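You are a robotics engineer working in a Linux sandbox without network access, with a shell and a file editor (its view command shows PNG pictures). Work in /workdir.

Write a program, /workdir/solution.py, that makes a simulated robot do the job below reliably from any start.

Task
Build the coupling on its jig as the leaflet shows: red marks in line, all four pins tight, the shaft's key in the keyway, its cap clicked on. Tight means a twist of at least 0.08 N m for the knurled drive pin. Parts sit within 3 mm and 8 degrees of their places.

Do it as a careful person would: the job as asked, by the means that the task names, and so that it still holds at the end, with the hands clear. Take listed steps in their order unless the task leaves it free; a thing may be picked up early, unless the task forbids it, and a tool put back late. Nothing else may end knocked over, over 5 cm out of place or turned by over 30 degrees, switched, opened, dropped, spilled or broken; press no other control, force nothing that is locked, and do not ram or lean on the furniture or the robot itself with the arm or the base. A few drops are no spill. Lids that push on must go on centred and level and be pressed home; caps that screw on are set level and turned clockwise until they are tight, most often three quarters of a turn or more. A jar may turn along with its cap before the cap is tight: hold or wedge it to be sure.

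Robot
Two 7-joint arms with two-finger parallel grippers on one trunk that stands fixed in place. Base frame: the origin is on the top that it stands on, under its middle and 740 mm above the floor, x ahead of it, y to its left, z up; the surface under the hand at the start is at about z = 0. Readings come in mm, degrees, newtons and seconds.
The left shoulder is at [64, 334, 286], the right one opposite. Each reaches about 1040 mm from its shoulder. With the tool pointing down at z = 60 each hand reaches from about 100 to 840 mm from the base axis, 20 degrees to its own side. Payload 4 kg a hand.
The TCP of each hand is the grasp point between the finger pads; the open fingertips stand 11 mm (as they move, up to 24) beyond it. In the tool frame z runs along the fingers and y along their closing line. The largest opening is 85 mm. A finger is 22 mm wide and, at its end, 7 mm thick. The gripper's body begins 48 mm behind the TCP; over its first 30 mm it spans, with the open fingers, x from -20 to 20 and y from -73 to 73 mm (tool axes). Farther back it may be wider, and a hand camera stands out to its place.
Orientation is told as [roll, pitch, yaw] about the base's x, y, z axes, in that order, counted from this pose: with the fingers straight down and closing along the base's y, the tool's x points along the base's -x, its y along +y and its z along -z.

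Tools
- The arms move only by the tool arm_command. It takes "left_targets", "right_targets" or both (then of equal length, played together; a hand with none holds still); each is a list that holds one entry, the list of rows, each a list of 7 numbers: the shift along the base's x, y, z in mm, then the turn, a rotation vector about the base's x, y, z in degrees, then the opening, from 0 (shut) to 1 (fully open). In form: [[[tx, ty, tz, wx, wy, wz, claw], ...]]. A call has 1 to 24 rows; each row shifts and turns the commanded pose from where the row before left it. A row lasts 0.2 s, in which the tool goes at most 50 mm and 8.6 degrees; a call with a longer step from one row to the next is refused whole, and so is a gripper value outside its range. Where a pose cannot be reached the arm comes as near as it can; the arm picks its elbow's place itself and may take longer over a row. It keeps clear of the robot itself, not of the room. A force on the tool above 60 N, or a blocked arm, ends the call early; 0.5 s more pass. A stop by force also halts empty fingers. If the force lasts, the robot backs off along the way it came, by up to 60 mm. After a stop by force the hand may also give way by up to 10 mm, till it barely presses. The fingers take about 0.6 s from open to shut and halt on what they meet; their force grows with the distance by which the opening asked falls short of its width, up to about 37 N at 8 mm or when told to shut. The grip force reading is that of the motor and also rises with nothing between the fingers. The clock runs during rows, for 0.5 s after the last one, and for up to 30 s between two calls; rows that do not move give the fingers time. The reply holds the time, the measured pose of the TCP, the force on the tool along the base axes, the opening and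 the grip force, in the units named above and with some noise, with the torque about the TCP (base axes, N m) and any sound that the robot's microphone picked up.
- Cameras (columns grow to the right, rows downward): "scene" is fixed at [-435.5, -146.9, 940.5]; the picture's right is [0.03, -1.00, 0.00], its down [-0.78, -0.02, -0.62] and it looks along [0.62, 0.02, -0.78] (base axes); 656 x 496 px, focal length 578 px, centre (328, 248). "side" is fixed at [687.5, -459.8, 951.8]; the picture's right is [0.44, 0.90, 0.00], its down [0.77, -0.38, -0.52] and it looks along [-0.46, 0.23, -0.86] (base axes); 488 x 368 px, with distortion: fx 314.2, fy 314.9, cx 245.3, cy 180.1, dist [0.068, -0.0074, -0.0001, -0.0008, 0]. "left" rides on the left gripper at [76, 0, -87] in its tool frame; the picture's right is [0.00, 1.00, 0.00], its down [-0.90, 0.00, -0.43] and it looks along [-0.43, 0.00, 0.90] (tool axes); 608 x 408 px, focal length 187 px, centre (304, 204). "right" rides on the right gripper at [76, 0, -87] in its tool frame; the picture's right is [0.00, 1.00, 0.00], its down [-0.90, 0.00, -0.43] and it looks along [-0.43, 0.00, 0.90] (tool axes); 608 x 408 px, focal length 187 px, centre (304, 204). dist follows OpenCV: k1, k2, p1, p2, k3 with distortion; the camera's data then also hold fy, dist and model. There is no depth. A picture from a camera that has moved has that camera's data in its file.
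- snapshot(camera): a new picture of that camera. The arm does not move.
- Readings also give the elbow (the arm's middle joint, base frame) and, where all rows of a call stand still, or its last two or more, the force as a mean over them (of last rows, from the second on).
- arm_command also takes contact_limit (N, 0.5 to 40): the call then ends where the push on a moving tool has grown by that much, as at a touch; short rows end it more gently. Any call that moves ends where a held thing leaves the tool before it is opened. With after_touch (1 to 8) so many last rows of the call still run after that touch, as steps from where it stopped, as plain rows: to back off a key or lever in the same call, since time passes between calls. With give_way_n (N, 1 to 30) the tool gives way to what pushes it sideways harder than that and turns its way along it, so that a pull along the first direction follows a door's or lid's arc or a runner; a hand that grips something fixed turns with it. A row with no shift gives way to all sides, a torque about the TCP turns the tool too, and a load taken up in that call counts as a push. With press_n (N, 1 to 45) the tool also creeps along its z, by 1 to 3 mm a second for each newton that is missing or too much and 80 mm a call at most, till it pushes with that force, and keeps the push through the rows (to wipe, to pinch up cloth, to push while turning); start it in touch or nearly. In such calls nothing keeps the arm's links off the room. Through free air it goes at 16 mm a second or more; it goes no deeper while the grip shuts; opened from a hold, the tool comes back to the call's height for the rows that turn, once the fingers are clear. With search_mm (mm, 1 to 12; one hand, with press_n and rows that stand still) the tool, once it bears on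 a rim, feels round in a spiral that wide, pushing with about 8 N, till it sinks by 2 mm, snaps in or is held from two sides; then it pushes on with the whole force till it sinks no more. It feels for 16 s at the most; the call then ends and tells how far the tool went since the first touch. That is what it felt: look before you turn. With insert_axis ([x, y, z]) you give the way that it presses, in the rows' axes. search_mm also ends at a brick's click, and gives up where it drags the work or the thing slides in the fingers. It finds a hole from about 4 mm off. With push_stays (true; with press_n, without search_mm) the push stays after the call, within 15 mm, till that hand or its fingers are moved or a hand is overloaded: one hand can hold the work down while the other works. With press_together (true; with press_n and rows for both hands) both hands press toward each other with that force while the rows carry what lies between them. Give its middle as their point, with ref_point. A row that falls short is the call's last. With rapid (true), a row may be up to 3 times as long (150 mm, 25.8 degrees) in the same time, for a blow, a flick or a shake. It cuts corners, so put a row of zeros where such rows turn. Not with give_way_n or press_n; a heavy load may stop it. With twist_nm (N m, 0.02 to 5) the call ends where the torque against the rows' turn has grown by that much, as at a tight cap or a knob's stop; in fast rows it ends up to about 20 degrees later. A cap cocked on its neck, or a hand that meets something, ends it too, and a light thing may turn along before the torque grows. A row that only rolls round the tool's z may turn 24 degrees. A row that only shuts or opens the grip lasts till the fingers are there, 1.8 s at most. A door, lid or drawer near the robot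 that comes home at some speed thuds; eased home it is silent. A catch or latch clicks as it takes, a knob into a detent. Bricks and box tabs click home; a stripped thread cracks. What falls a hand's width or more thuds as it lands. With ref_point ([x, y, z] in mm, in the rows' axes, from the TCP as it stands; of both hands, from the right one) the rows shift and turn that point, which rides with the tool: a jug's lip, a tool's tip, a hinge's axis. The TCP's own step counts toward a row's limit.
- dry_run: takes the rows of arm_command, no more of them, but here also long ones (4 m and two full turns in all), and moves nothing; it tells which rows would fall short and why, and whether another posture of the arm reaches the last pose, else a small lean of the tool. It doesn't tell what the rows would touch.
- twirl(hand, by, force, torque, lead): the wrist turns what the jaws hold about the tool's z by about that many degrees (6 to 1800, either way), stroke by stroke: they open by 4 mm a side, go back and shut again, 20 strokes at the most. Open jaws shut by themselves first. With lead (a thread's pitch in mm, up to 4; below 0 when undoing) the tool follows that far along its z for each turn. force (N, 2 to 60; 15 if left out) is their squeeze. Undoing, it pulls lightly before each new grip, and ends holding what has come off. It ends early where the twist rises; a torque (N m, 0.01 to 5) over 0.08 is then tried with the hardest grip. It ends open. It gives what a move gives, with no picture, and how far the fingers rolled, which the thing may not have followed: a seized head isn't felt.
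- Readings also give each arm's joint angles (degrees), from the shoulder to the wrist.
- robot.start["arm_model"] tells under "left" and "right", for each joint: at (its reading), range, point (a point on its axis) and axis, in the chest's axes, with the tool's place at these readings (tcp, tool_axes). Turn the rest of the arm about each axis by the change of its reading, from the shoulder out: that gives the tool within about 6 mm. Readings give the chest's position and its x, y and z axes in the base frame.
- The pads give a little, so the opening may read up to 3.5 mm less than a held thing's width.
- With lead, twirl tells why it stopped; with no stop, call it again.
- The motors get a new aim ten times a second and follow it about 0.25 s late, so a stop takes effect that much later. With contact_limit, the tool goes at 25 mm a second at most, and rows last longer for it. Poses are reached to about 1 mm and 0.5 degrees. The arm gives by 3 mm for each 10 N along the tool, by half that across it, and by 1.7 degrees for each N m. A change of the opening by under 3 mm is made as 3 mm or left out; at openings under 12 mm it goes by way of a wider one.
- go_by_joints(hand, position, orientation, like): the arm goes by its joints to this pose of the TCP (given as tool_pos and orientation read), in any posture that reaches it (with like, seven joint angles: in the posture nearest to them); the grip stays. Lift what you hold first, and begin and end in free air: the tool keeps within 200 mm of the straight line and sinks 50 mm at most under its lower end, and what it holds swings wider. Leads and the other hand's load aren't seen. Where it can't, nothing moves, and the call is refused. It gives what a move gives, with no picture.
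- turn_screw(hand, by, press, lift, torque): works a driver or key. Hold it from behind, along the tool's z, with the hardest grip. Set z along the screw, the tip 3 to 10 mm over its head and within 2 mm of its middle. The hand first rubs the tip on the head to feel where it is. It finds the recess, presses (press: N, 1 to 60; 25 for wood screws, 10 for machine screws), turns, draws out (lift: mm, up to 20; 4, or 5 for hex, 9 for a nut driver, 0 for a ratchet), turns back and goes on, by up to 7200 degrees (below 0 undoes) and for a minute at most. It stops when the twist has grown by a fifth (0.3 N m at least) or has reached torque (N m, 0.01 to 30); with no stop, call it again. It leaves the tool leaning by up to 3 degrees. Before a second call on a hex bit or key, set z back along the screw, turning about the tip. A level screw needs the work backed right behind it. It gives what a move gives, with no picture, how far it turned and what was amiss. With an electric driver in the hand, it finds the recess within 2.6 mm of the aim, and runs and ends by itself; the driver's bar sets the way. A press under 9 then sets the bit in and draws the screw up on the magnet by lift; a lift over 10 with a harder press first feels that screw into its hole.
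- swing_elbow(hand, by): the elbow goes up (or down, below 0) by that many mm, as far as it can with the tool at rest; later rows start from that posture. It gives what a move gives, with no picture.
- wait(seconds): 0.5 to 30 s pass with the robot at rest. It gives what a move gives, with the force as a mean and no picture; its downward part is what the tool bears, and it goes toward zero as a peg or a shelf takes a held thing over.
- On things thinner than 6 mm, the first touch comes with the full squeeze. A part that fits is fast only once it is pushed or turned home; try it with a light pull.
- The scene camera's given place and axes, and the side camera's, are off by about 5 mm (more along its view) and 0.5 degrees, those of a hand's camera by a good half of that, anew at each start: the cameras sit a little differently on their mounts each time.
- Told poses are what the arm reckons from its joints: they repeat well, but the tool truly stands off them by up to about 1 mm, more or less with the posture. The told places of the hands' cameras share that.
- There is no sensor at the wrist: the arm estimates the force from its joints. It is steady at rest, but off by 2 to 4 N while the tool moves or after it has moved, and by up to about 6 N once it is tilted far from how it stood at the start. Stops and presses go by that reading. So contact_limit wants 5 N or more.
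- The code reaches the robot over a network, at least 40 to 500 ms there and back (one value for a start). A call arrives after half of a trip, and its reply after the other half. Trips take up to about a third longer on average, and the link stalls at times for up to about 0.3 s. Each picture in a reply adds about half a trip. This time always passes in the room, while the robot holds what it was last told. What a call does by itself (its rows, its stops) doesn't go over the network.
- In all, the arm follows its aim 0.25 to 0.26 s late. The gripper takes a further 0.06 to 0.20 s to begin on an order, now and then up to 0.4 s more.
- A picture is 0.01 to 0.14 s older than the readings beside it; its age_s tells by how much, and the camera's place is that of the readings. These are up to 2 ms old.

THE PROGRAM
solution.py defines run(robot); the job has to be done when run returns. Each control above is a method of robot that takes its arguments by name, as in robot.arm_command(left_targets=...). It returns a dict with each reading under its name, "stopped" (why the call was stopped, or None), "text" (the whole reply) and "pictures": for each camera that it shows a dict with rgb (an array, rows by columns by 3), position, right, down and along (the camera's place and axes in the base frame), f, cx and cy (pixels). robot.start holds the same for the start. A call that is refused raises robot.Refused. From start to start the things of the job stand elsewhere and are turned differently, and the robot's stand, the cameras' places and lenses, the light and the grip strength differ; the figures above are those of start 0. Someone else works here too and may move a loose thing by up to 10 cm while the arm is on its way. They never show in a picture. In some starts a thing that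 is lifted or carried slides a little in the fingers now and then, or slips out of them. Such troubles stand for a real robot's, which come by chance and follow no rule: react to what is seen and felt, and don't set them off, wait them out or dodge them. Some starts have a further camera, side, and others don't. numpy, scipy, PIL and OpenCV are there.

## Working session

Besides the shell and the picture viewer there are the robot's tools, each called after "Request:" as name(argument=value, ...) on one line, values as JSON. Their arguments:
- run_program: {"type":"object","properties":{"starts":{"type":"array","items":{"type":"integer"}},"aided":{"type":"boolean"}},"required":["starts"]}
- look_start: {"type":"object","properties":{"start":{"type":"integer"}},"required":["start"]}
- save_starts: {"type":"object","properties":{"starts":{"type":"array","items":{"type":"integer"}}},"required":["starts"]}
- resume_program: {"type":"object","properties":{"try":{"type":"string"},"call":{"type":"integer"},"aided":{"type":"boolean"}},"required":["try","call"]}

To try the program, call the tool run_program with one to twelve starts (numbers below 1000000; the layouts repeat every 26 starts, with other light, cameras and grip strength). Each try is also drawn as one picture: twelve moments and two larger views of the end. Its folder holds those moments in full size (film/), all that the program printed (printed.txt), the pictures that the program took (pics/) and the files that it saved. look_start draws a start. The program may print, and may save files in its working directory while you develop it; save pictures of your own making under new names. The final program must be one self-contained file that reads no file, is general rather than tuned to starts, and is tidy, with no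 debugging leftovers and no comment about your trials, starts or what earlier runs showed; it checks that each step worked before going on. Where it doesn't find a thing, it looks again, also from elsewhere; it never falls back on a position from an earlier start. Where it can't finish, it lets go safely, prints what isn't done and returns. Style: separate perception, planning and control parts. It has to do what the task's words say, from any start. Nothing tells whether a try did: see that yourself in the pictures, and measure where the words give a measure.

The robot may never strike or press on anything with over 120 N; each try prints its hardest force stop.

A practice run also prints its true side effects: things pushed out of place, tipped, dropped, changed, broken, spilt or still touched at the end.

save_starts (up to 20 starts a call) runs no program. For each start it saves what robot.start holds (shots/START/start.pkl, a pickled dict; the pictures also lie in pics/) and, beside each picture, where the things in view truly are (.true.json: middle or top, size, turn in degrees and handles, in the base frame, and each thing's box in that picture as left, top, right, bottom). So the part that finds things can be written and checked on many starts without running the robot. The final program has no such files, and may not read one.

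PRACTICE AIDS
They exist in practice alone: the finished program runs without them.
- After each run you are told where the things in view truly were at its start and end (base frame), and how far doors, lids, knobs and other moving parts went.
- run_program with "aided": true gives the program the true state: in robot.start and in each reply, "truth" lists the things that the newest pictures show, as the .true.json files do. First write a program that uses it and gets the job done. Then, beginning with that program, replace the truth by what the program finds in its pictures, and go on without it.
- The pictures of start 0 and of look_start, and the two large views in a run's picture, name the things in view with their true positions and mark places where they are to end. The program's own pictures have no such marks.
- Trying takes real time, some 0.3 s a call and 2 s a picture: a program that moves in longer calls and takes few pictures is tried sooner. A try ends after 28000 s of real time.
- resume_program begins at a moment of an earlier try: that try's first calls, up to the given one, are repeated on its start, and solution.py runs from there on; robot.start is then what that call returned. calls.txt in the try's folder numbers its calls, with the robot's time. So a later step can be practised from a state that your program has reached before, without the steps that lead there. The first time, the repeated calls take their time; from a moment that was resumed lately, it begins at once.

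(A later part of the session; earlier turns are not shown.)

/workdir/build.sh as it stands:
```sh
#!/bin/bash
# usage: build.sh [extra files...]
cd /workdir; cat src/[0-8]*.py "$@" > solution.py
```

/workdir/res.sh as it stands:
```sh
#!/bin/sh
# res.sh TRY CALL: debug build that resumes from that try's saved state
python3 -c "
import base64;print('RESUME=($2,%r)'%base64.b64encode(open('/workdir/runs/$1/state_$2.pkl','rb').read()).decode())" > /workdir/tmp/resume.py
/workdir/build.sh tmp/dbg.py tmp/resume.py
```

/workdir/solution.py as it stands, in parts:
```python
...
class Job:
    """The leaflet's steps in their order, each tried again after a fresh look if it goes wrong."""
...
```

```bash
cd /workdir && cat src/70_look.py
```

```text
class Eyes:
    """Carries the hand cameras about and keeps what is known of the station up to date."""

    SURVEYS = (grid([-110, 130], [-400, -140, 120, 380], [0]), grid([-190, 10, 210], [-520, -260, 0, 260, 520], [0]))
    SURVEY_AIM = (35, 0, 230)
    # Views of the jig as (turn about it, distance, lean).
    ROUND_TRIP = ((-135, 85, 0), (-45, 85, 0), (0, 85, 45), (0, 220, 0), (45, 85, 0), (135, 85, 0), (135, 85, -30))

    def __init__(self, arms):
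        self.arms, self.planner, self.station = arms, arms.planner, arms.planner.station
        self.jig_as_seen = {}
        self.finds = []  # the spots where searches have ended

    def find_station(self):
        """Finds the jig, the leaflet and the wall; the hands turn to look about if that is needed."""
        arms, station = self.arms, self.station
        views = [arms.view_of(camera, picture) for camera, picture in arms.reading["pictures"].items()]
        sweeps = {side: 80.0 * np.sign(self.planner.joints[side][6] * self.planner.models[side].signs[6]) for side in SIDES}
        for least, rise in ((0.45, 40.0), (0.45, 0.0), (0.25, 0.0), (0.25, None)):
            jig_score, jig = find_jig(views)
            leaflet_score, leaflet = find_leaflet(views, jig)
            if min(jig_score, leaflet_score) > least:
                station.jig, station.leaflet, station.wall = jig, leaflet, find_back_wall(views, jig)
                return
            for side in SIDES if rise is not None else ():
                arms.move(side, shifted(arms.pose(side), rise * UP))
                pose = arms.pose(side)
                arms.move(side, make_pose(pose[:3, 3], spin(2, sweeps[side]) @ pose[:3, :3]))
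                views.append(arms.look(side))
        raise Trouble("the jig was not found")

    def viewpoint(self, target, aim, sides=SIDES, heading=None, lean=0.0):
        ways = [self.planner.viewpoint(side, target, aim, self.arms.spheres(side), heading, lean) for side in sides]
        return min(filter(None, ways), key=lambda way: way.cost, default=None)

    def look_from(self, way):
        self.arms.travel(way.side, way.joints)
        return self.arms.look(way.side)

    def calibrate(self, side):
        """Finds how the hand camera truly sits, by looking at the jig from all round."""
        top, views = self.station.jig[:3, 3] + JIG_TOP * UP, []
        heading = azimuth_of(top - self.planner.models[side].base)
        for turn, distance, lean in self.ROUND_TRIP:
            way = self.viewpoint(top, (0, 0, distance), [side], heading + turn, lean)
            if way:
                views.append(self.look_from(way))
        fix, jig, match = calibrate_camera(views, self.station.jig)
        if len(views) < 3 or match < 0.4:
            raise Trouble(f"the {side} camera did not make out the jig")
        self.arms.camera_fix[side] = fix
        self.station.jig = self.jig_as_seen[side] = jig
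        return views

    def survey(self, targets):
        """Both arms look over their share of these places."""
        shares, views = {side: [] for side in SIDES}, []
        for target in targets:
            way = self.viewpoint(target, self.SURVEY_AIM)
            if way:
                shares[way.side].append(target)
        for side in sorted(SIDES, key=lambda s: np.linalg.norm(self.planner.models[s].base - self.station.jig[:3, 3])):
            if side not in self.jig_as_seen:
                views += self.calibrate(side)
            while shares[side]:
                here = self.arms.pose(side)[:3, 3]
                shares[side].sort(key=lambda target: -np.linalg.norm(target - here))
                way = self.viewpoint(shares[side].pop(), self.SURVEY_AIM, [side])
                if way:
                    views.append(self.look_from(way))
        return views

    def take_stock(self):
        """Lists the loose parts, looking from more places if some are not seen at first."""
        station, views = self.station, []
        for targets in self.SURVEYS:
            views += self.survey(apply(station.jig, targets))
            found = list_parts(views, station)
            if len(found) == sum(kind.count for kind in KINDS):
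                break
        station.parts = [part for part in found if in_the_open(station, part)]
        for part in found:
            if not in_the_open(station, part) and not self.inspect(part.kind, part.middle):
                station.lost.append(part)
        for kind in KINDS:
            unseen = kind.count - sum(part.kind is kind for part in found)
            station.lost += [Part(kind, station.jig) for _ in range(unseen)]
        station.surveyed = True

    def look_round(self, target, distance, sides=SIDES):
        """Views of a point from all sides, from as near as there is room, by one arm as far as it can."""
        views = []
        for heading in (0.0, 90.0, 180.0, 270.0):
            ways = (self.viewpoint(target, (0, 0, distance + more), sides, heading, -10.0) for more in (0.0, 40.0, 100.0))
            way = next(filter(None, ways), None)
            if way:
                views.append(self.look_from(way))
                sides = [way.side]
        return views

    def inspect(self, kind, place):
        """Looks closely for a part that lies about a place in any way, and lists it; tells whether it is there."""
        views = self.look_round(place * (1, 1, 0) + 12.0 * UP, 90.0 + kind.radius)
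        return (self.list_stray(views, kind, fit_stray, place * (1, 1, 0) + 26.0 * UP, (24.0, 24.0, 24.0))
                or kind in (SHAFT, SPIGOT) and self.list_stray(views, kind, fit_standing, place))

    def list_stray(self, views, kind, finder, *where):
        station, solids = self.station, self.planner.known_solids() + self.planner.columns + [FLOOR]
        sureness, part = finder(views, kind, *where, solids) if views else (0.0, None)
        if sureness < 0.2:
            return False
        if kind is SHAFT and part.lying:
            part = max(part, part.reversed(), key=lambda end: key_step(views, end))
        elif kind is SHAFT:
            turn_to_key(views, part, solids)
        if in_the_open(station, part):
            settle_stray(views, part, solids)
        station.parts.append(part)
        return True

    def list_seated(self, views, kind):
        """Lists a part that has dropped into a free seat of its own; tells whether there is one."""
        for place in self.station.free_places(kind) if views else ():
            part = Part(kind, seated_pose(self.jig_as_seen[views[0].name], kind, place))
            if shows_in_seat(views, part, self.planner.known_solids(), 0.42):
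                part.fitted = kind is not CAP and (kind is not FLANGE or self.marks_in_line(views, part))
                self.station.parts.append(part)
                return True
        return False

    def check_seat(self, side, part):
        """Looks at a part that this arm has just put in its seat; one that does not show there counts as lost."""
        views = self.look_round(self.station.coupling_top(), 110.0, [side])
        if views and not shows_in_seat(views, part, self.planner.known_solids([part]), 0.33):
            self.station.lost.append(part)
            raise Trouble(f"the {part.kind.name} does not show in its seat")

    def search(self, lost):
        """Looks for a part near where it was last seen, on the coupling, and then all over the bench.

        A spot where two searches have ended already is passed over: what shows there may be something else."""
        station, kind, views = self.station, lost.kind, []
        tried = [spot for spot in self.finds if sum(np.linalg.norm(spot - other) < 15.0 for other in self.finds) > 1]
        last, top = lost.middle * (1, 1, 0), station.coupling_top()
        close = self.look_round(top, 110.0) if np.linalg.norm((last - top)[:2]) < 150.0 else []
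        if self.list_seated(close, kind):
            return True
        rounds = [(260.0, last + circle(90.0, 0.0, 4)), *((800.0, apply(station.jig, t)) for t in self.SURVEYS)]
        for half_size, targets in rounds:
            views += [hide_listed(view, station) for view in self.survey(targets)]
            for spot in unexplained_spots(views, station, kind, last, half_size, tried) if views else ():
                tried.append(spot)
                if self.inspect(kind, spot):
                    self.finds.append(spot)
                    return True
            level = station.jig[:3, 3] + (JIG_TOP + (SEATS[FLANGE][0] + FLANGE.length) * (kind is SHAFT)) * UP
            if kind in (SPIGOT, SHAFT) and self.list_stray(close, kind, fit_on_metal, level):
                return True
            if self.list_stray(close, kind, fit_stray, top, (60.0, 60.0, 36.0)):
                return True
            close = []
        self.finds.clear()
        return False

    def find_lost(self):
        station = self.station
        while station.lost:
            station.parts = [part for part in station.parts if part is not station.lost[0]]
            station.surveyed = False
            found = self.search(station.lost[0])
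            station.surveyed = True
            print(f"The {station.lost.pop(0).kind.name} was {'found again' if found else 'not found'}.")

    def confirm(self, side, part):
        """Sets a loose part's pose by a close look, which it gives."""
        station, view, solids = self.station, self.arms.look(side), self.planner.bench_solids([part])
        seen = Part(part.kind, part.pose)
        share = refine_part([view], seen, solids)
        if share < 0.55 and not part.at_rest and shows_colours(view, part):
            return view
        if share < 0.55:
            others = [other for other in station.parts if other is not part]
            for _, near in find_parts([view], station, part.middle, 130, 1.5, [part.kind], 0.25):
                if in_the_open(station, near) and not any(overlap(near, other) for other in others):
                    near_share = refine_part([view], near, solids)
                    if near_share > share + 0.1:
                        share, seen = near_share, near
        if share < 0.36:
            station.lost.append(part)
            raise Trouble(f"the {part.kind.name} is not where it was")
        part.pose = seen.pose
        return view

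    def study_key(self, shaft):
        """Walks round the standing shaft until its key faces the camera; tells whether the key was seen."""
        heading, seen = None, False
        for _ in range(8):
            way = self.viewpoint(shaft.middle - 24.0 * UP, (0, 0, 125), heading=heading, lean=-15.0)
            if way is None:
                break
            self.arms.travel(way.side, way.joints)
            view = self.confirm(way.side, shaft)
            camera = azimuth_of(view.pose[:3, 3] - shaft.middle)
            if turn_to_key([view], shaft, self.planner.bench_solids([shaft])):
                heading = azimuth_of(shaft.pose[:3, 0])
                if seen or abs(wrap(camera - heading)) < 30.0:
                    return True
                seen = True
            elif seen:
                break
            else:
                heading = (camera if heading is None else heading) + 70.0
        return seen

    def marks_in_line(self, views, flange):
        """Sets the seated flange's turn by its red mark and its holes; tells whether it is in line with the jig's mark."""
        marked = Part(FLANGE, flange.pose)
        if turn_to_mark(views, marked) > 0.3:
            flange.pose = marked.pose
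        refine_part(views, flange, [])
        return abs(wrap(azimuth_of(flange.pose[:3, 0]) - azimuth_of(self.station.jig[:3, 0]))) < 4.0

    def see_coupling(self, side):
        """The jig's frame as this arm's camera finds it now; once the flange is on, its holes are what counts."""
        view = self.arms.look(side)
        solids = [solid for part in self.station.fitted() if part.kind is not FLANGE for solid in part_solids(part, 0.5)]
        jig = self.jig_as_seen[side]
        for flange in self.station.fitted(FLANGE):
            free = len(self.station.fitted(PIN)) < 2  # pins hide its holes, but hold it in line with the jig
            guess = make_pose((*jig[:2, 3], flange.pose[2, 3]), (flange.pose if free else self.station.jig)[:3, :3])
            _, pose = fit_edges([view], FLANGE, guess, solids, 2.0, 15.0 * free)
            share, pose = polish([view], FLANGE, pose, solids, upright(pose[:3, 3]), [0, 1, 2] + [5] * free, (2.5, 2.0, 1.25))
            if share < 0.3:
                self.station.lost.append(flange)
                raise Trouble("the flange does not seem to sit as it did")
            flange.pose = shifted(pose, (guess[2, 3] - pose[2, 3]) * UP) if share > 0.4 else guess
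            return shifted(flange.pose, -flange.pose[2, 3] * UP)
        share, pose = fit_edges([view], JIG, jig, solids, 2.0, 2.5)
        self.jig_as_seen[side] = pose if share > 0.4 else jig
        return self.jig_as_seen[side]
```

```bash
cd /workdir && cat > tmp/racktest.py <<'EOF'

RACKS=((57.0, 210.0, 36.0, 176.0, 26.0),RACKS[1])
_run0=Job.run
def _run1(self):
    self.steps=self.steps[:1];_run0(self)
Job.run=_run1
EOF
sh res.sh 043_start25 347 && cat tmp/racktest.py >> solution.py
```

```text
(no output)
```

Request:
resume_program(try="043_start25", call=347)

```text
start 25: the program ran to its end; ended at 1051 s after 53 calls; force stops 0; side effects: none; picture: runs/047_start25/film.png
truly, at the start (base frame, mm): buffer bush middle [387.0, -116.0, 12.0], turned 177.0 degrees; buffer bush middle [520.0, -307.0, 12.0], turned -76.0 degrees; buffer bush middle [316.0, -393.0, 12.0], turned 95.0 degrees; buffer bush middle [586.0, -566.0, 12.0], turned 51.0 degrees; centring spigot middle [147.0, -74.0, 17.0], turned 60.0 degrees; bronze spacer middle [222.0, -392.0, 5.0], turned -117.0 degrees; coupling flange middle [88.0, 87.0, 15.0], turned 134.0 degrees; keyed shaft middle [2.0, -213.0, 38.0], turned -10.0 degrees; shaft cap middle [337.0, -133.0, 9.0], turned 128.0 degrees; knurled drive pin middle [496.0, -619.0, 9.0], turned 175.0 degrees; knurled drive pin middle [257.0, -131.0, 9.0], turned 111.0 degrees; knurled drive pin middle [463.0, -423.0, 9.0], turned -56.0 degrees; knurled drive pin middle [595.0, -389.0, 9.0], turned 82.0 degrees; leaflet middle [603.0, -63.0, 133.0], turned -31.0 degrees
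truly, at the end (base frame, mm): buffer bush middle [288.0, -261.0, 58.0], turned 78.0 degrees; centring spigot middle [332.0, -262.0, 63.0], turned 133.0 degrees; coupling flange middle [332.0, -261.0, 87.0], turned -45.0 degrees; keyed shaft middle [2.0, -213.0, 38.0], turned -10.0 degrees; shaft cap middle [337.0, -133.0, 9.0], turned 128.0 degrees; knurled drive pin middle [376.0, -261.0, 85.0], turned -10.0 degrees; knurled drive pin middle [333.0, -217.0, 85.0], turned -113.0 degrees; knurled drive pin middle [288.0, -261.0, 85.0], turned 104.0 degrees; knurled drive pin middle [332.0, -305.0, 85.0], turned -77.0 degrees; buffer box middle [290.0, 346.0, 26.0], turned -37.0 degrees
The coupling is built.
```

```bash
cd /workdir && sed -n '/STEP put in pin 4/,$p' runs/047_start25/log.txt | grep -v look_from | cut -c1-200 | awk '/go_by/{if(!/stopped/) next} {print}' | head -30
```

```text
STEP put in pin 4 after call 348
TRANSFER pin [ 461.9 -424.     8.5] right stage 0 0 60.0 80.0 5.3 [-13.   32.    0.  110.3   0.   37.7  47.8] [ 33.6  39.6 -32.  116.6  37.1  34.  133.7]
   349 930.1 set_opening arm_c r  [-221.1, -567.5, 447.5] [1.0, -0.5, -1.2] 79.9 
   354 look right confirm
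     refine pin 0.57 no truth
   355 944.2 move arm_c r  [466.9, -421.8, 54.9] [-0.6, 0.7, -0.8] 79.9 
   356 946.7 move arm_c r {'contact_limit': 7.0} [466.8, -422.0, 24.6] [0.8, 0.4, 0.5] 79.9 
   357 948.5 set_opening arm_c r  [466.8, -421.9, 24.6] [0.5, 0.1, 0.5] 60.1 
   358 952.4 move arm_c r  [467.4, -421.8, 44.6] [0.1, -0.2, -1.7] 60.1 
   362 962.1 move arm_c r {'contact_limit': 7.0} [275.6, -9.5, 36.3] [1.9, 0.9, -1.1] 60.1 
   363 964.5 move arm_c r {'contact_limit': 6.0} [274.5, -9.1, 24.7] [-0.4, -0.4, -1.0] 60.1 
   364 966.0 set_opening arm_c r  [275.0, -8.9, 24.7] [-1.2, 0.1, -2.2] 69.3 
   365 967.6 move arm_c r  [274.6, -9.0, 74.1] [1.1, 0.8, -1.4] 69.3 
TRANSFER pin [278.1  -6.6   8.5] right  22 -68 17.0 37.0 3.1 [ 31.8  32.9   0.  115.6 -33.2  41.8 130.2] [ 76.9  45.3   0.  126.3  40.7  74.3   5.9]
   366 969.9 set_opening arm_c r  [274.5, -9.1, 73.8] [1.1, 0.8, -1.2] 37.3 
   368 look right confirm
     refine pin 0.44 no truth
     refine pin 0.46 no truth
TRANSFER pin [281.5  -4.2   8.5] right  22 -68 17.0 37.0 3.1 [ 31.6  32.8   0.  115.9 -34.   41.1 129.1] [ 76.9  45.3   0.  126.3  40.7  74.3   5.9]
   369 976.2 set_opening arm_c r  [312.0, -40.3, 84.2] [-0.5, 0.2, -1.0] 37.3 
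   371 look right confirm
     refine pin 0.45 no truth
     refine pin 0.44 no truth
   372 978.9 move arm_c r  [305.7, -30.2, 57.0] [0.8, 1.5, 0.4] 37.3 
   373 980.1 move arm_c r  [305.8, -30.0, 56.8] [-1.0, -0.1, 0.3] 37.3 
   374 982.6 move arm_c r {'contact_limit': 7.0} [296.9, -20.8, 29.2] [2.8, 1.0, 0.5] 37.3 
   375 983.8 move arm_c r  [298.6, -21.5, 28.2] [0.2, 1.7, 1.3] 37.3 
   376 985.2 set_opening arm_c r  [298.6, -21.5, 28.3] [0.0, 1.4, 2.0] 17.2 
   377 991.6 move arm_c r  [297.9, -21.5, 49.2] [-0.1, -0.6, -1.9] 17.2 
   384 look right see_coupling
```

```bash
cd /workdir && sed -i 's/(57.0, 210.0/(61.0, 210.0/' tmp/racktest.py && sh res.sh 043_start25 347 && cat tmp/racktest.py >> solution.py
```

```text
(no output)
```

Request:
resume_program(try="043_start25", call=347)

```text
start 25: the program ran to its end; ended at 1078 s after 63 calls; force stops 0; side effects: none; picture: runs/048_start25/film.png
truly, at the start (base frame, mm): buffer bush middle [387.0, -116.0, 12.0], turned 177.0 degrees; buffer bush middle [520.0, -307.0, 12.0], turned -76.0 degrees; buffer bush middle [316.0, -393.0, 12.0], turned 95.0 degrees; buffer bush middle [586.0, -566.0, 12.0], turned 51.0 degrees; centring spigot middle [147.0, -74.0, 17.0], turned 60.0 degrees; bronze spacer middle [222.0, -392.0, 5.0], turned -117.0 degrees; coupling flange middle [88.0, 87.0, 15.0], turned 134.0 degrees; keyed shaft middle [2.0, -213.0, 38.0], turned -10.0 degrees; shaft cap middle [337.0, -133.0, 9.0], turned 128.0 degrees; knurled drive pin middle [496.0, -619.0, 9.0], turned 175.0 degrees; knurled drive pin middle [257.0, -131.0, 9.0], turned 111.0 degrees; knurled drive pin middle [463.0, -423.0, 9.0], turned -56.0 degrees; knurled drive pin middle [595.0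, -389.0, 9.0], turned 82.0 degrees; leaflet middle [603.0, -63.0, 133.0], turned -31.0 degrees
truly, at the end (base frame, mm): coupling flange middle [333.0, -261.0, 87.0], turned -45.0 degrees; keyed shaft middle [2.0, -213.0, 38.0], turned -10.0 degrees; shaft cap middle [337.0, -133.0, 9.0], turned 128.0 degrees; knurled drive pin middle [377.0, -261.0, 85.0], turned -10.0 degrees; knurled drive pin middle [333.0, -217.0, 85.0], turned -113.0 degrees; knurled drive pin middle [289.0, -261.0, 85.0], turned 141.0 degrees; knurled drive pin middle [333.0, -305.0, 85.0], turned -77.0 degrees; buffer box middle [290.0, 346.0, 26.0], turned -37.0 degrees
put in pin 4: the hand did not get hold of the pin
put in pin 4: the hand did not get hold of the pin
The coupling is built.
```

```bash
cd /workdir && sed -n '/STEP put in pin 4/,$p' runs/048_start25/log.txt | grep -v look_from | cut -c1-200 | awk '/go_by/{if(!/stopped/) next} {print}' | head -120
```

```text
STEP put in pin 4 after call 348
TRANSFER pin [ 461.9 -424.     8.5] left  22 -68 17.0 29.0 5.6 [63.4 67.2 -0.  37.   3.8 54.  -9.9] [ 83.2  57.2 -24.   91.9  95.6  83.7  36.1]
   349 928.0 set_opening arm_c l  [332.4, -262.0, 224.8] [-0.6, 1.9, -0.5] 29.0 
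   351 look left confirm
     refine pin 0.57 no truth
   352 932.8 move arm_c l  [442.7, -395.3, 56.9] [-1.3, 0.5, -0.2] 29.0 
   353 934.6 move arm_c l {'contact_limit': 7.0} [447.5, -398.2, 45.0] [1.1, 1.8, 1.8] 29.0 ['stopped in row 6 (left hand): the force on the tool changed by as much as was asked; the c']
   354 936.2 move arm_c l {'contact_limit': 11.0} [445.3, -401.3, 44.5] [0.6, 1.7, 1.4] 30.0 ['stopped in row 4 (left hand): the force on the tool changed by as much as was asked; the c']
   355 937.8 move arm_c l  [435.8, -386.4, 84.8] [-0.4, 0.3, 0.1] 29.0 
>> put in pin 4: the hand did not get hold of the pin
TRANSFER pin [ 463.6 -424.1    8.5] right stage 0 0 60.0 80.0 5.0 [-13.3  31.9   0.  110.5   0.   37.6  49.5] [ 33.6  39.8 -31.8 115.9  36.7  34.4 -30.7]
   356 942.9 set_opening arm_c r  [-221.1, -567.4, 447.5] [0.9, -0.6, -1.2] 79.9 
   361 look right confirm
     refine pin 0.53 no truth
     refine pin 0.54 no truth
   362 957.6 move arm_c r  [464.2, -424.3, 54.8] [-1.1, 0.4, 0.7] 79.9 
   363 958.8 move arm_c r  [462.7, -423.5, 55.1] [0.4, 0.8, 1.1] 79.9 
   364 960.8 move arm_c r {'contact_limit': 7.0} [464.5, -423.7, 37.8] [-0.8, 0.4, 2.5] 80.5 ['stopped in row 7 (right hand): the force on the tool changed by as much as was asked; the ']
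   365 962.4 move arm_c r {'contact_limit': 11.0} [468.0, -428.5, 34.3] [-0.9, 2.2, 4.2] 81.8 ['stopped in row 5 (right hand): the force on the tool changed by as much as was asked; the ']
   366 964.5 move arm_c r  [463.6, -423.0, 84.0] [-0.9, -0.3, -1.4] 80.5 
>> put in pin 4: the hand did not get hold of the pin
TRANSFER pin [ 463.9 -423.7    8.5] right stage 0 0 60.0 80.0 8.7 [-12.6  32.4   0.  109.5   0.   38.1  47.9] [ 33.5  39.4 -32.1 117.2  37.4  33.7 133.2]
   367 977.9 set_opening arm_c r  [463.6, -423.0, 83.9] [-0.8, -0.5, -1.3] 80.5 
   369 look right confirm
     refine pin 0.47 no truth
     refine pin 0.45 no truth
   370 980.6 move arm_c r  [468.7, -420.3, 54.2] [-0.2, 0.4, 0.5] 80.5 
   371 982.9 move arm_c r {'contact_limit': 7.0} [468.9, -420.1, 24.0] [0.6, -0.2, 1.2] 80.5 
   372 984.1 move arm_c r  [469.1, -420.4, 25.0] [0.5, 0.2, 1.2] 80.5 
   373 986.0 set_opening arm_c r  [469.0, -420.4, 25.0] [0.1, 0.0, 1.1] 60.1 
   374 988.6 move arm_c r  [469.3, -420.9, 44.3] [0.2, 0.1, -1.4] 60.1 
   378 997.5 move arm_c r {'contact_limit': 7.0} [272.5, -11.6, 36.2] [0.0, 1.9, -0.2] 60.1 
   379 999.9 move arm_c r {'contact_limit': 6.0} [273.1, -12.5, 25.3] [0.1, -0.2, 0.6] 60.1 
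   380 1001.1 set_opening arm_c r  [273.0, -12.3, 24.2] [0.2, -0.4, 0.7] 69.3 
   381 1002.7 move arm_c r  [273.7, -12.5, 74.8] [-1.7, 0.3, -2.6] 69.3 
TRANSFER pin [278.1  -6.6   8.5] right  22 -68 17.0 37.0 3.1 [ 31.8  32.9   0.  115.6 -33.2  41.8 130.2] [ 76.9  45.3   0.  126.3  40.7  74.3   5.9]
   382 1005.3 set_opening arm_c r  [273.6, -12.5, 74.5] [-1.7, 0.2, -2.8] 37.3 
   384 look right confirm
     refine pin 0.48 no truth
     refine pin 0.48 no truth
   385 1011.2 move arm_c r  [300.7, -34.5, 56.9] [-1.1, 0.4, 0.3] 37.3 
   386 1013.7 move arm_c r {'contact_limit': 7.0} [292.4, -25.8, 29.2] [2.8, 0.1, 0.7] 37.3 
   387 1014.9 move arm_c r  [292.8, -26.7, 28.2] [1.9, 2.1, 0.9] 37.3 
   388 1016.3 set_opening arm_c r  [292.8, -26.7, 28.1] [1.9, 1.8, 0.8] 17.2 
   389 1021.2 move arm_c r  [293.6, -26.0, 49.5] [-1.1, 1.8, -2.8] 17.2 
   394 look right see_coupling
     in hand no truth base [ 332.6 -261.8] -135.5
   395 1033.5 move arm_c r {'contact_limit': 7.0} [278.9, -243.5, 143.8] [-0.7, -2.4, 0.4] 17.2 
   396 1034.7 move arm_c r  [279.0, -244.6, 143.2] [-1.0, -2.4, -0.6] 17.2 
   397 1039.1 move arm_c r {'contact_limit': 6.0} [279.0, -244.6, 109.9] [-0.4, -1.1, 3.7] 17.2 
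   398 1040.3 set_opening arm_c r  [279.1, -244.7, 108.8] [-0.5, -2.1, 0.3] 26.4 
   399 1042.0 move arm_c r  [256.3, -204.1, 127.8] [-0.2, -1.9, -0.5] 26.4 
     seat pin 0.70 True no truth
STEP clear the right hand after call 408
STEP clear the left hand after call 410
>> The coupling is built.
```

```bash
cd /workdir && ./build.sh tmp/dbg.py
```

```text
(no output)
```

Request:
run_program(starts=[93,94,95,98,99,100])

```text
start 93: the program ran to its end; ended at 2535 s after 757 calls; force stops 0; side effects: none; picture: runs/049_start93/film.png
truly, at the start (base frame, mm): buffer bush middle [314.0, -290.0, 12.0], turned -153.0 degrees; buffer bush middle [215.0, -448.0, 12.0], turned -123.0 degrees; buffer bush middle [-15.0, -343.0, 12.0], turned 170.0 degrees; buffer bush middle [98.0, -127.0, 12.0], turned 149.0 degrees; centring spigot middle [215.0, 53.0, 17.0], turned -97.0 degrees; bronze spacer middle [341.0, -153.0, 5.0], turned -69.0 degrees; coupling flange middle [266.0, 189.0, 15.0], turned -18.0 degrees; keyed shaft middle [104.0, 166.0, 38.0], turned -54.0 degrees; shaft cap middle [123.0, -60.0, 9.0], turned 137.0 degrees; knurled drive pin middle [182.0, -326.0, 9.0], turned -125.0 degrees; knurled drive pin middle [-26.0, -425.0, 9.0], turned 158.0 degrees; knurled drive pin middle [241.0, -276.0, 9.0], turned -12.0 degrees; knurled drive pin middle [30.0, -152.0, 9.0], turned 171.0 degrees; coupling carton middle [590.0, -690.0, 65.0], turned -93.0 degrees; leaflet middle [522.0, -266.0, 133.0], turned -87.0 degrees
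truly, at the end (base frame, mm): buffer bush middle [231.0, -201.0, 58.0], turned 135.0 degrees; buffer bush middle [169.0, -139.0, 58.0], turned -47.0 degrees; buffer bush middle [169.0, -201.0, 58.0], turned -164.0 degrees; centring spigot middle [200.0, -170.0, 63.0], turned -174.0 degrees; bronze spacer middle [200.0, -170.0, 67.0], turned -40.0 degrees; coupling flange middle [200.0, -170.0, 87.0], turned -90.0 degrees; keyed shaft middle [198.0, -170.0, 118.0], turned -90.0 degrees; shaft cap middle [200.0, -170.0, 150.0], turned 166.0 degrees; knurled drive pin middle [169.0, -139.0, 80.0], turned 109.0 degrees; knurled drive pin middle [231.0, -139.0, 80.0], turned 15.0 degrees; knurled drive pin middle [231.0, -201.0, 80.0], turned -77.0 degrees; knurled drive pin middle [169.0, -201.0, 80.0], turned -179.0 degrees
The coupling is built.

start 94: the program ran to its end; ended at 1992 s after 602 calls; force stops 0; side effects: none; picture: runs/049_start94/film.png
truly, at the start (base frame, mm): buffer bush middle [493.0, -384.0, 12.0], turned -141.0 degrees; buffer bush middle [285.0, -353.0, 12.0], turned -150.0 degrees; buffer bush middle [582.0, -344.0, 12.0], turned -44.0 degrees; buffer bush middle [425.0, -227.0, 12.0], turned 25.0 degrees; centring spigot middle [48.0, -117.0, 17.0], turned 17.0 degrees; bronze spacer middle [313.0, -128.0, 5.0], turned 120.0 degrees; coupling flange middle [191.0, 74.0, 15.0], turned -77.0 degrees; keyed shaft middle [231.0, -144.0, 38.0], turned 179.0 degrees; shaft cap middle [181.0, -280.0, 9.0], turned -3.0 degrees; knurled drive pin middle [570.0, -415.0, 9.0], turned 99.0 degrees; knurled drive pin middle [456.0, -354.0, 9.0], turned 33.0 degrees; knurled drive pin middle [548.0, -529.0, 9.0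], turned 88.0 degrees; knurled drive pin middle [426.0, -297.0, 9.0], turned -145.0 degrees; leaflet middle [626.0, -119.0, 133.0], turned -51.0 degrees
truly, at the end (base frame, mm): buffer bush middle [377.0, -262.0, 58.0], turned -90.0 degrees; buffer bush middle [289.0, -261.0, 58.0], turned 118.0 degrees; buffer bush middle [333.0, -217.0, 58.0], turned 61.0 degrees; buffer bush middle [333.0, -305.0, 58.0], turned 1.0 degrees; centring spigot middle [333.0, -262.0, 63.0], turned 62.0 degrees; bronze spacer middle [333.0, -262.0, 67.0], turned 120.0 degrees; coupling flange middle [333.0, -262.0, 87.0], turned -45.0 degrees; keyed shaft middle [332.0, -263.0, 118.0], turned -47.0 degrees; shaft cap middle [333.0, -262.0, 150.0], turned 41.0 degrees; knurled drive pin middle [377.0, -262.0, 80.0], turned -59.0 degrees; knurled drive pin middle [333.0, -218.0, 80.0], turned 91.0 degrees; knurled drive pin middle [333.0, -306.0, 80.0], turned -77.0 degrees; knurled drive pin middle [289.0, -261.0, 80.0], turned 87.0 degrees; buffer box middle [290.0, 346.0, 26.0], turned -37.0 degrees
The coupling is built.

start 95: the program ran to its end; ended at 2361 s after 681 calls; force stops 0; side effects: none; picture: runs/049_start95/film.png
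truly, at the start (base frame, mm): buffer bush middle [337.0, 54.0, 12.0], turned 156.0 degrees; buffer bush middle [200.0, 249.0, 12.0], turned -93.0 degrees; buffer bush middle [295.0, -159.0, 12.0], turned -61.0 degrees; buffer bush middle [269.0, -109.0, 12.0], turned 51.0 degrees; centring spigot middle [-4.0, 113.0, 17.0], turned 136.0 degrees; bronze spacer middle [296.0, 300.0, 5.0], turned -149.0 degrees; coupling flange middle [398.0, 472.0, 15.0], turned -27.0 degrees; keyed shaft middle [290.0, 206.0, 38.0], turned 16.0 degrees; shaft cap middle [57.0, 71.0, 9.0], turned -49.0 degrees; knurled drive pin middle [80.0, -139.0, 9.0], turned 126.0 degrees; knurled drive pin middle [122.0, 142.0, 13.0], turned -176.0 degrees; knurled drive pin middle [239.0, -186.0, 9.0], turned -124.0 degrees; knurled drive pin middle [234.0, -275.0, 9.0], turned -5.0 degrees; leaflet middle [491.0, 141.0, 133.0], turned -85.0 degrees; coupling carton middle [590.0, -390.0, 65.0], turned -93.0 degrees
truly, at the end (base frame, mm): buffer bush middle [169.0, 99.0, 58.0], turned -134.0 degrees; buffer bush middle [231.0, 99.0, 58.0], turned -45.0 degrees; centring spigot middle [200.0, 130.0, 63.0], turned 48.0 degrees; bronze spacer middle [200.0, 130.0, 67.0], turned -75.0 degrees; coupling flange middle [200.0, 131.0, 87.0], turned -89.0 degrees; keyed shaft middle [198.0, 131.0, 118.0], turned -87.0 degrees; shaft cap middle [200.0, 131.0, 150.0], turned -64.0 degrees; knurled drive pin middle [231.0, 162.0, 80.0], turned 11.0 degrees; knurled drive pin middle [169.0, 161.0, 80.0], turned 80.0 degrees; knurled drive pin middle [169.0, 99.0, 80.0], turned -87.0 degrees; knurled drive pin middle [231.0, 100.0, 80.0], turned -81.0 degrees
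The coupling is built.

start 98: the program ran to its end; ended at 2319 s after 695 calls; force stops 0; side effects: none; picture: runs/049_start98/film.png
truly, at the start (base frame, mm): buffer bush middle [361.0, 39.0, 12.0], turned 14.0 degrees; buffer bush middle [324.0, 107.0, 12.0], turned -85.0 degrees; buffer bush middle [370.0, 182.0, 12.0], turned 15.0 degrees; buffer bush middle [210.0, -295.0, 12.0], turned 19.0 degrees; centring spigot middle [308.0, 306.0, 17.0], turned -163.0 degrees; bronze spacer middle [118.0, 213.0, 5.0], turned -74.0 degrees; coupling flange middle [200.0, 497.0, 15.0], turned -177.0 degrees; keyed shaft middle [119.0, 382.0, 38.0], turned -115.0 degrees; shaft cap middle [283.0, 213.0, 9.0], turned 109.0 degrees; knurled drive pin middle [287.0, -339.0, 9.0], turned -118.0 degrees; knurled drive pin middle [232.0, -224.0, 9.0], turned 38.0 degrees; knurled drive pin middle [143.0, -189.0, 9.0], turned 134.0 degrees; knurled drive pin middle [135.0, 31.0, 9.0], turned 163.0 degrees; leaflet middle [555.0, 4.0, 133.0], turned -95.0 degrees; coupling carton middle [640.0, -440.0, 65.0], turned -93.0 degrees
truly, at the end (base frame, mm): buffer bush middle [219.0, 49.0, 58.0], turned -15.0 degrees; buffer bush middle [281.0, 112.0, 58.0], turned -75.0 degrees; buffer bush middle [282.0, 49.0, 58.0], turned 75.0 degrees; buffer bush middle [218.0, 111.0, 58.0], turned -45.0 degrees; centring spigot middle [250.0, 80.0, 63.0], turned -119.0 degrees; bronze spacer middle [250.0, 80.0, 67.0], turned -132.0 degrees; coupling flange middle [250.0, 80.0, 87.0], turned -89.0 degrees; keyed shaft middle [248.0, 80.0, 118.0], turned -90.0 degrees; shaft cap middle [250.0, 80.0, 150.0], turned 154.0 degrees; knurled drive pin middle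 [219.0, 48.0, 80.0], turned -99.0 degrees; knurled drive pin middle [218.0, 111.0, 80.0], turned 97.0 degrees; knurled drive pin middle [281.0, 112.0, 80.0], turned 79.0 degrees; knurled drive pin middle [281.0, 49.0, 80.0], turned -56.0 degrees
put in pin 4: the left arm was stopped on its way: stopped (left hand): the held thing left the tool; the commanded pose is now the measured one
The pin was found again.
The coupling is built.

start 99: the program ran to its end; ended at 2163 s after 668 calls; force stops 0; side effects: none; picture: runs/049_start99/film.png
truly, at the start (base frame, mm): buffer bush middle [231.0, -121.0, 12.0], turned 102.0 degrees; buffer bush middle [366.0, -230.0, 12.0], turned 142.0 degrees; buffer bush middle [426.0, -361.0, 12.0], turned -33.0 degrees; buffer bush middle [477.0, -477.0, 12.0], turned 73.0 degrees; centring spigot middle [19.0, -194.0, 17.0], turned 137.0 degrees; bronze spacer middle [141.0, -426.0, 5.0], turned 175.0 degrees; coupling flange middle [71.0, 153.0, 15.0], turned -118.0 degrees; keyed shaft middle [209.0, -78.0, 38.0], turned -137.0 degrees; shaft cap middle [-29.0, -174.0, 9.0], turned 174.0 degrees; knurled drive pin middle [226.0, -506.0, 9.0], turned -119.0 degrees; knurled drive pin middle [262.0, -376.0, 9.0], turned -41.0 degrees; knurled drive pin middle [556.0, -487.0, 9.0], turned -146.0 degrees; knurled drive pin middle [330.0, -541.0, 9.0], turned 119.0 degrees; leaflet middle [532.0, -85.0, 133.0], turned -36.0 degrees
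truly, at the end (base frame, mm): buffer bush middle [306.0, -261.0, 58.0], turned 30.0 degrees; buffer bush middle [262.0, -305.0, 58.0], turned 121.0 degrees; buffer bush middle [262.0, -217.0, 58.0], turned 0.0 degrees; centring spigot middle [262.0, -262.0, 63.0], turned -179.0 degrees; bronze spacer middle [262.0, -262.0, 67.0], turned 39.0 degrees; coupling flange middle [262.0, -262.0, 87.0], turned -45.0 degrees; keyed shaft middle [261.0, -263.0, 118.0], turned -45.0 degrees; shaft cap middle [262.0, -262.0, 150.0], turned -171.0 degrees; knurled drive pin middle [262.0, -218.0, 80.0], turned 83.0 degrees; knurled drive pin middle [218.0, -262.0, 80.0], turned 139.0 degrees; knurled drive pin middle [262.0, -306.0, 80.0], turned -60.0 degrees; knurled drive pin middle [306.0, -262.0, 80.0], turned 13.0 degrees; buffer box middle [219.0, 346.0, 26.0], turned -37.0 degrees
The coupling is built.

start 100: the program ran to its end; ended at 2500 s after 769 calls; force stops 0; side effects: none; picture: runs/049_start100/film.png
truly, at the start (base frame, mm): buffer bush middle [159.0, 39.0, 12.0], turned 16.0 degrees; buffer bush middle [117.0, 71.0, 12.0], turned 180.0 degrees; buffer bush middle [221.0, -36.0, 12.0], turned 141.0 degrees; buffer bush middle [164.0, -19.0, 12.0], turned -102.0 degrees; centring spigot middle [400.0, 420.0, 17.0], turned -9.0 degrees; bronze spacer middle [331.0, 454.0, 5.0], turned -110.0 degrees; coupling flange middle [66.0, 541.0, 15.0], turned 15.0 degrees; keyed shaft middle [25.0, 244.0, 38.0], turned -144.0 degrees; shaft cap middle [277.0, 248.0, 9.0], turned -29.0 degrees; knurled drive pin middle [159.0, -78.0, 9.0], turned 16.0 degrees; knurled drive pin middle [182.0, 273.0, 14.0], turned 86.0 degrees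; knurled drive pin middle [228.0, 18.0, 9.0], turned -26.0 degrees; knurled drive pin middle [17.0, 148.0, 9.0], turned -109.0 degrees; leaflet middle [462.0, 131.0, 133.0], turned -75.0 degrees; buffer box middle [550.0, 640.0, 26.0], turned -82.0 degrees
truly, at the end (base frame, mm): buffer bush middle [119.0, 148.0, 58.0], turned 45.0 degrees; buffer bush middle [119.0, 211.0, 58.0], turned 105.0 degrees; buffer bush middle [181.0, 149.0, 58.0], turned 166.0 degrees; buffer bush middle [181.0, 211.0, 58.0], turned -75.0 degrees; bronze spacer middle [150.0, 180.0, 67.0], turned 85.0 degrees; coupling flange middle [150.0, 180.0, 87.0], turned -90.0 degrees; keyed shaft middle [148.0, 180.0, 118.0], turned -91.0 degrees; shaft cap middle [150.0, 180.0, 150.0], turned 16.0 degrees; knurled drive pin middle [119.0, 210.0, 80.0], turned -132.0 degrees; knurled drive pin middle [119.0, 148.0, 80.0], turned -93.0 degrees; knurled drive pin middle [181.0, 149.0, 80.0], turned -42.0 degrees; knurled drive pin middle [181.0, 211.0, 80.0], turned 43.0 degrees
put in bush 3: the hand did not get hold of the bush
The coupling is built.
```

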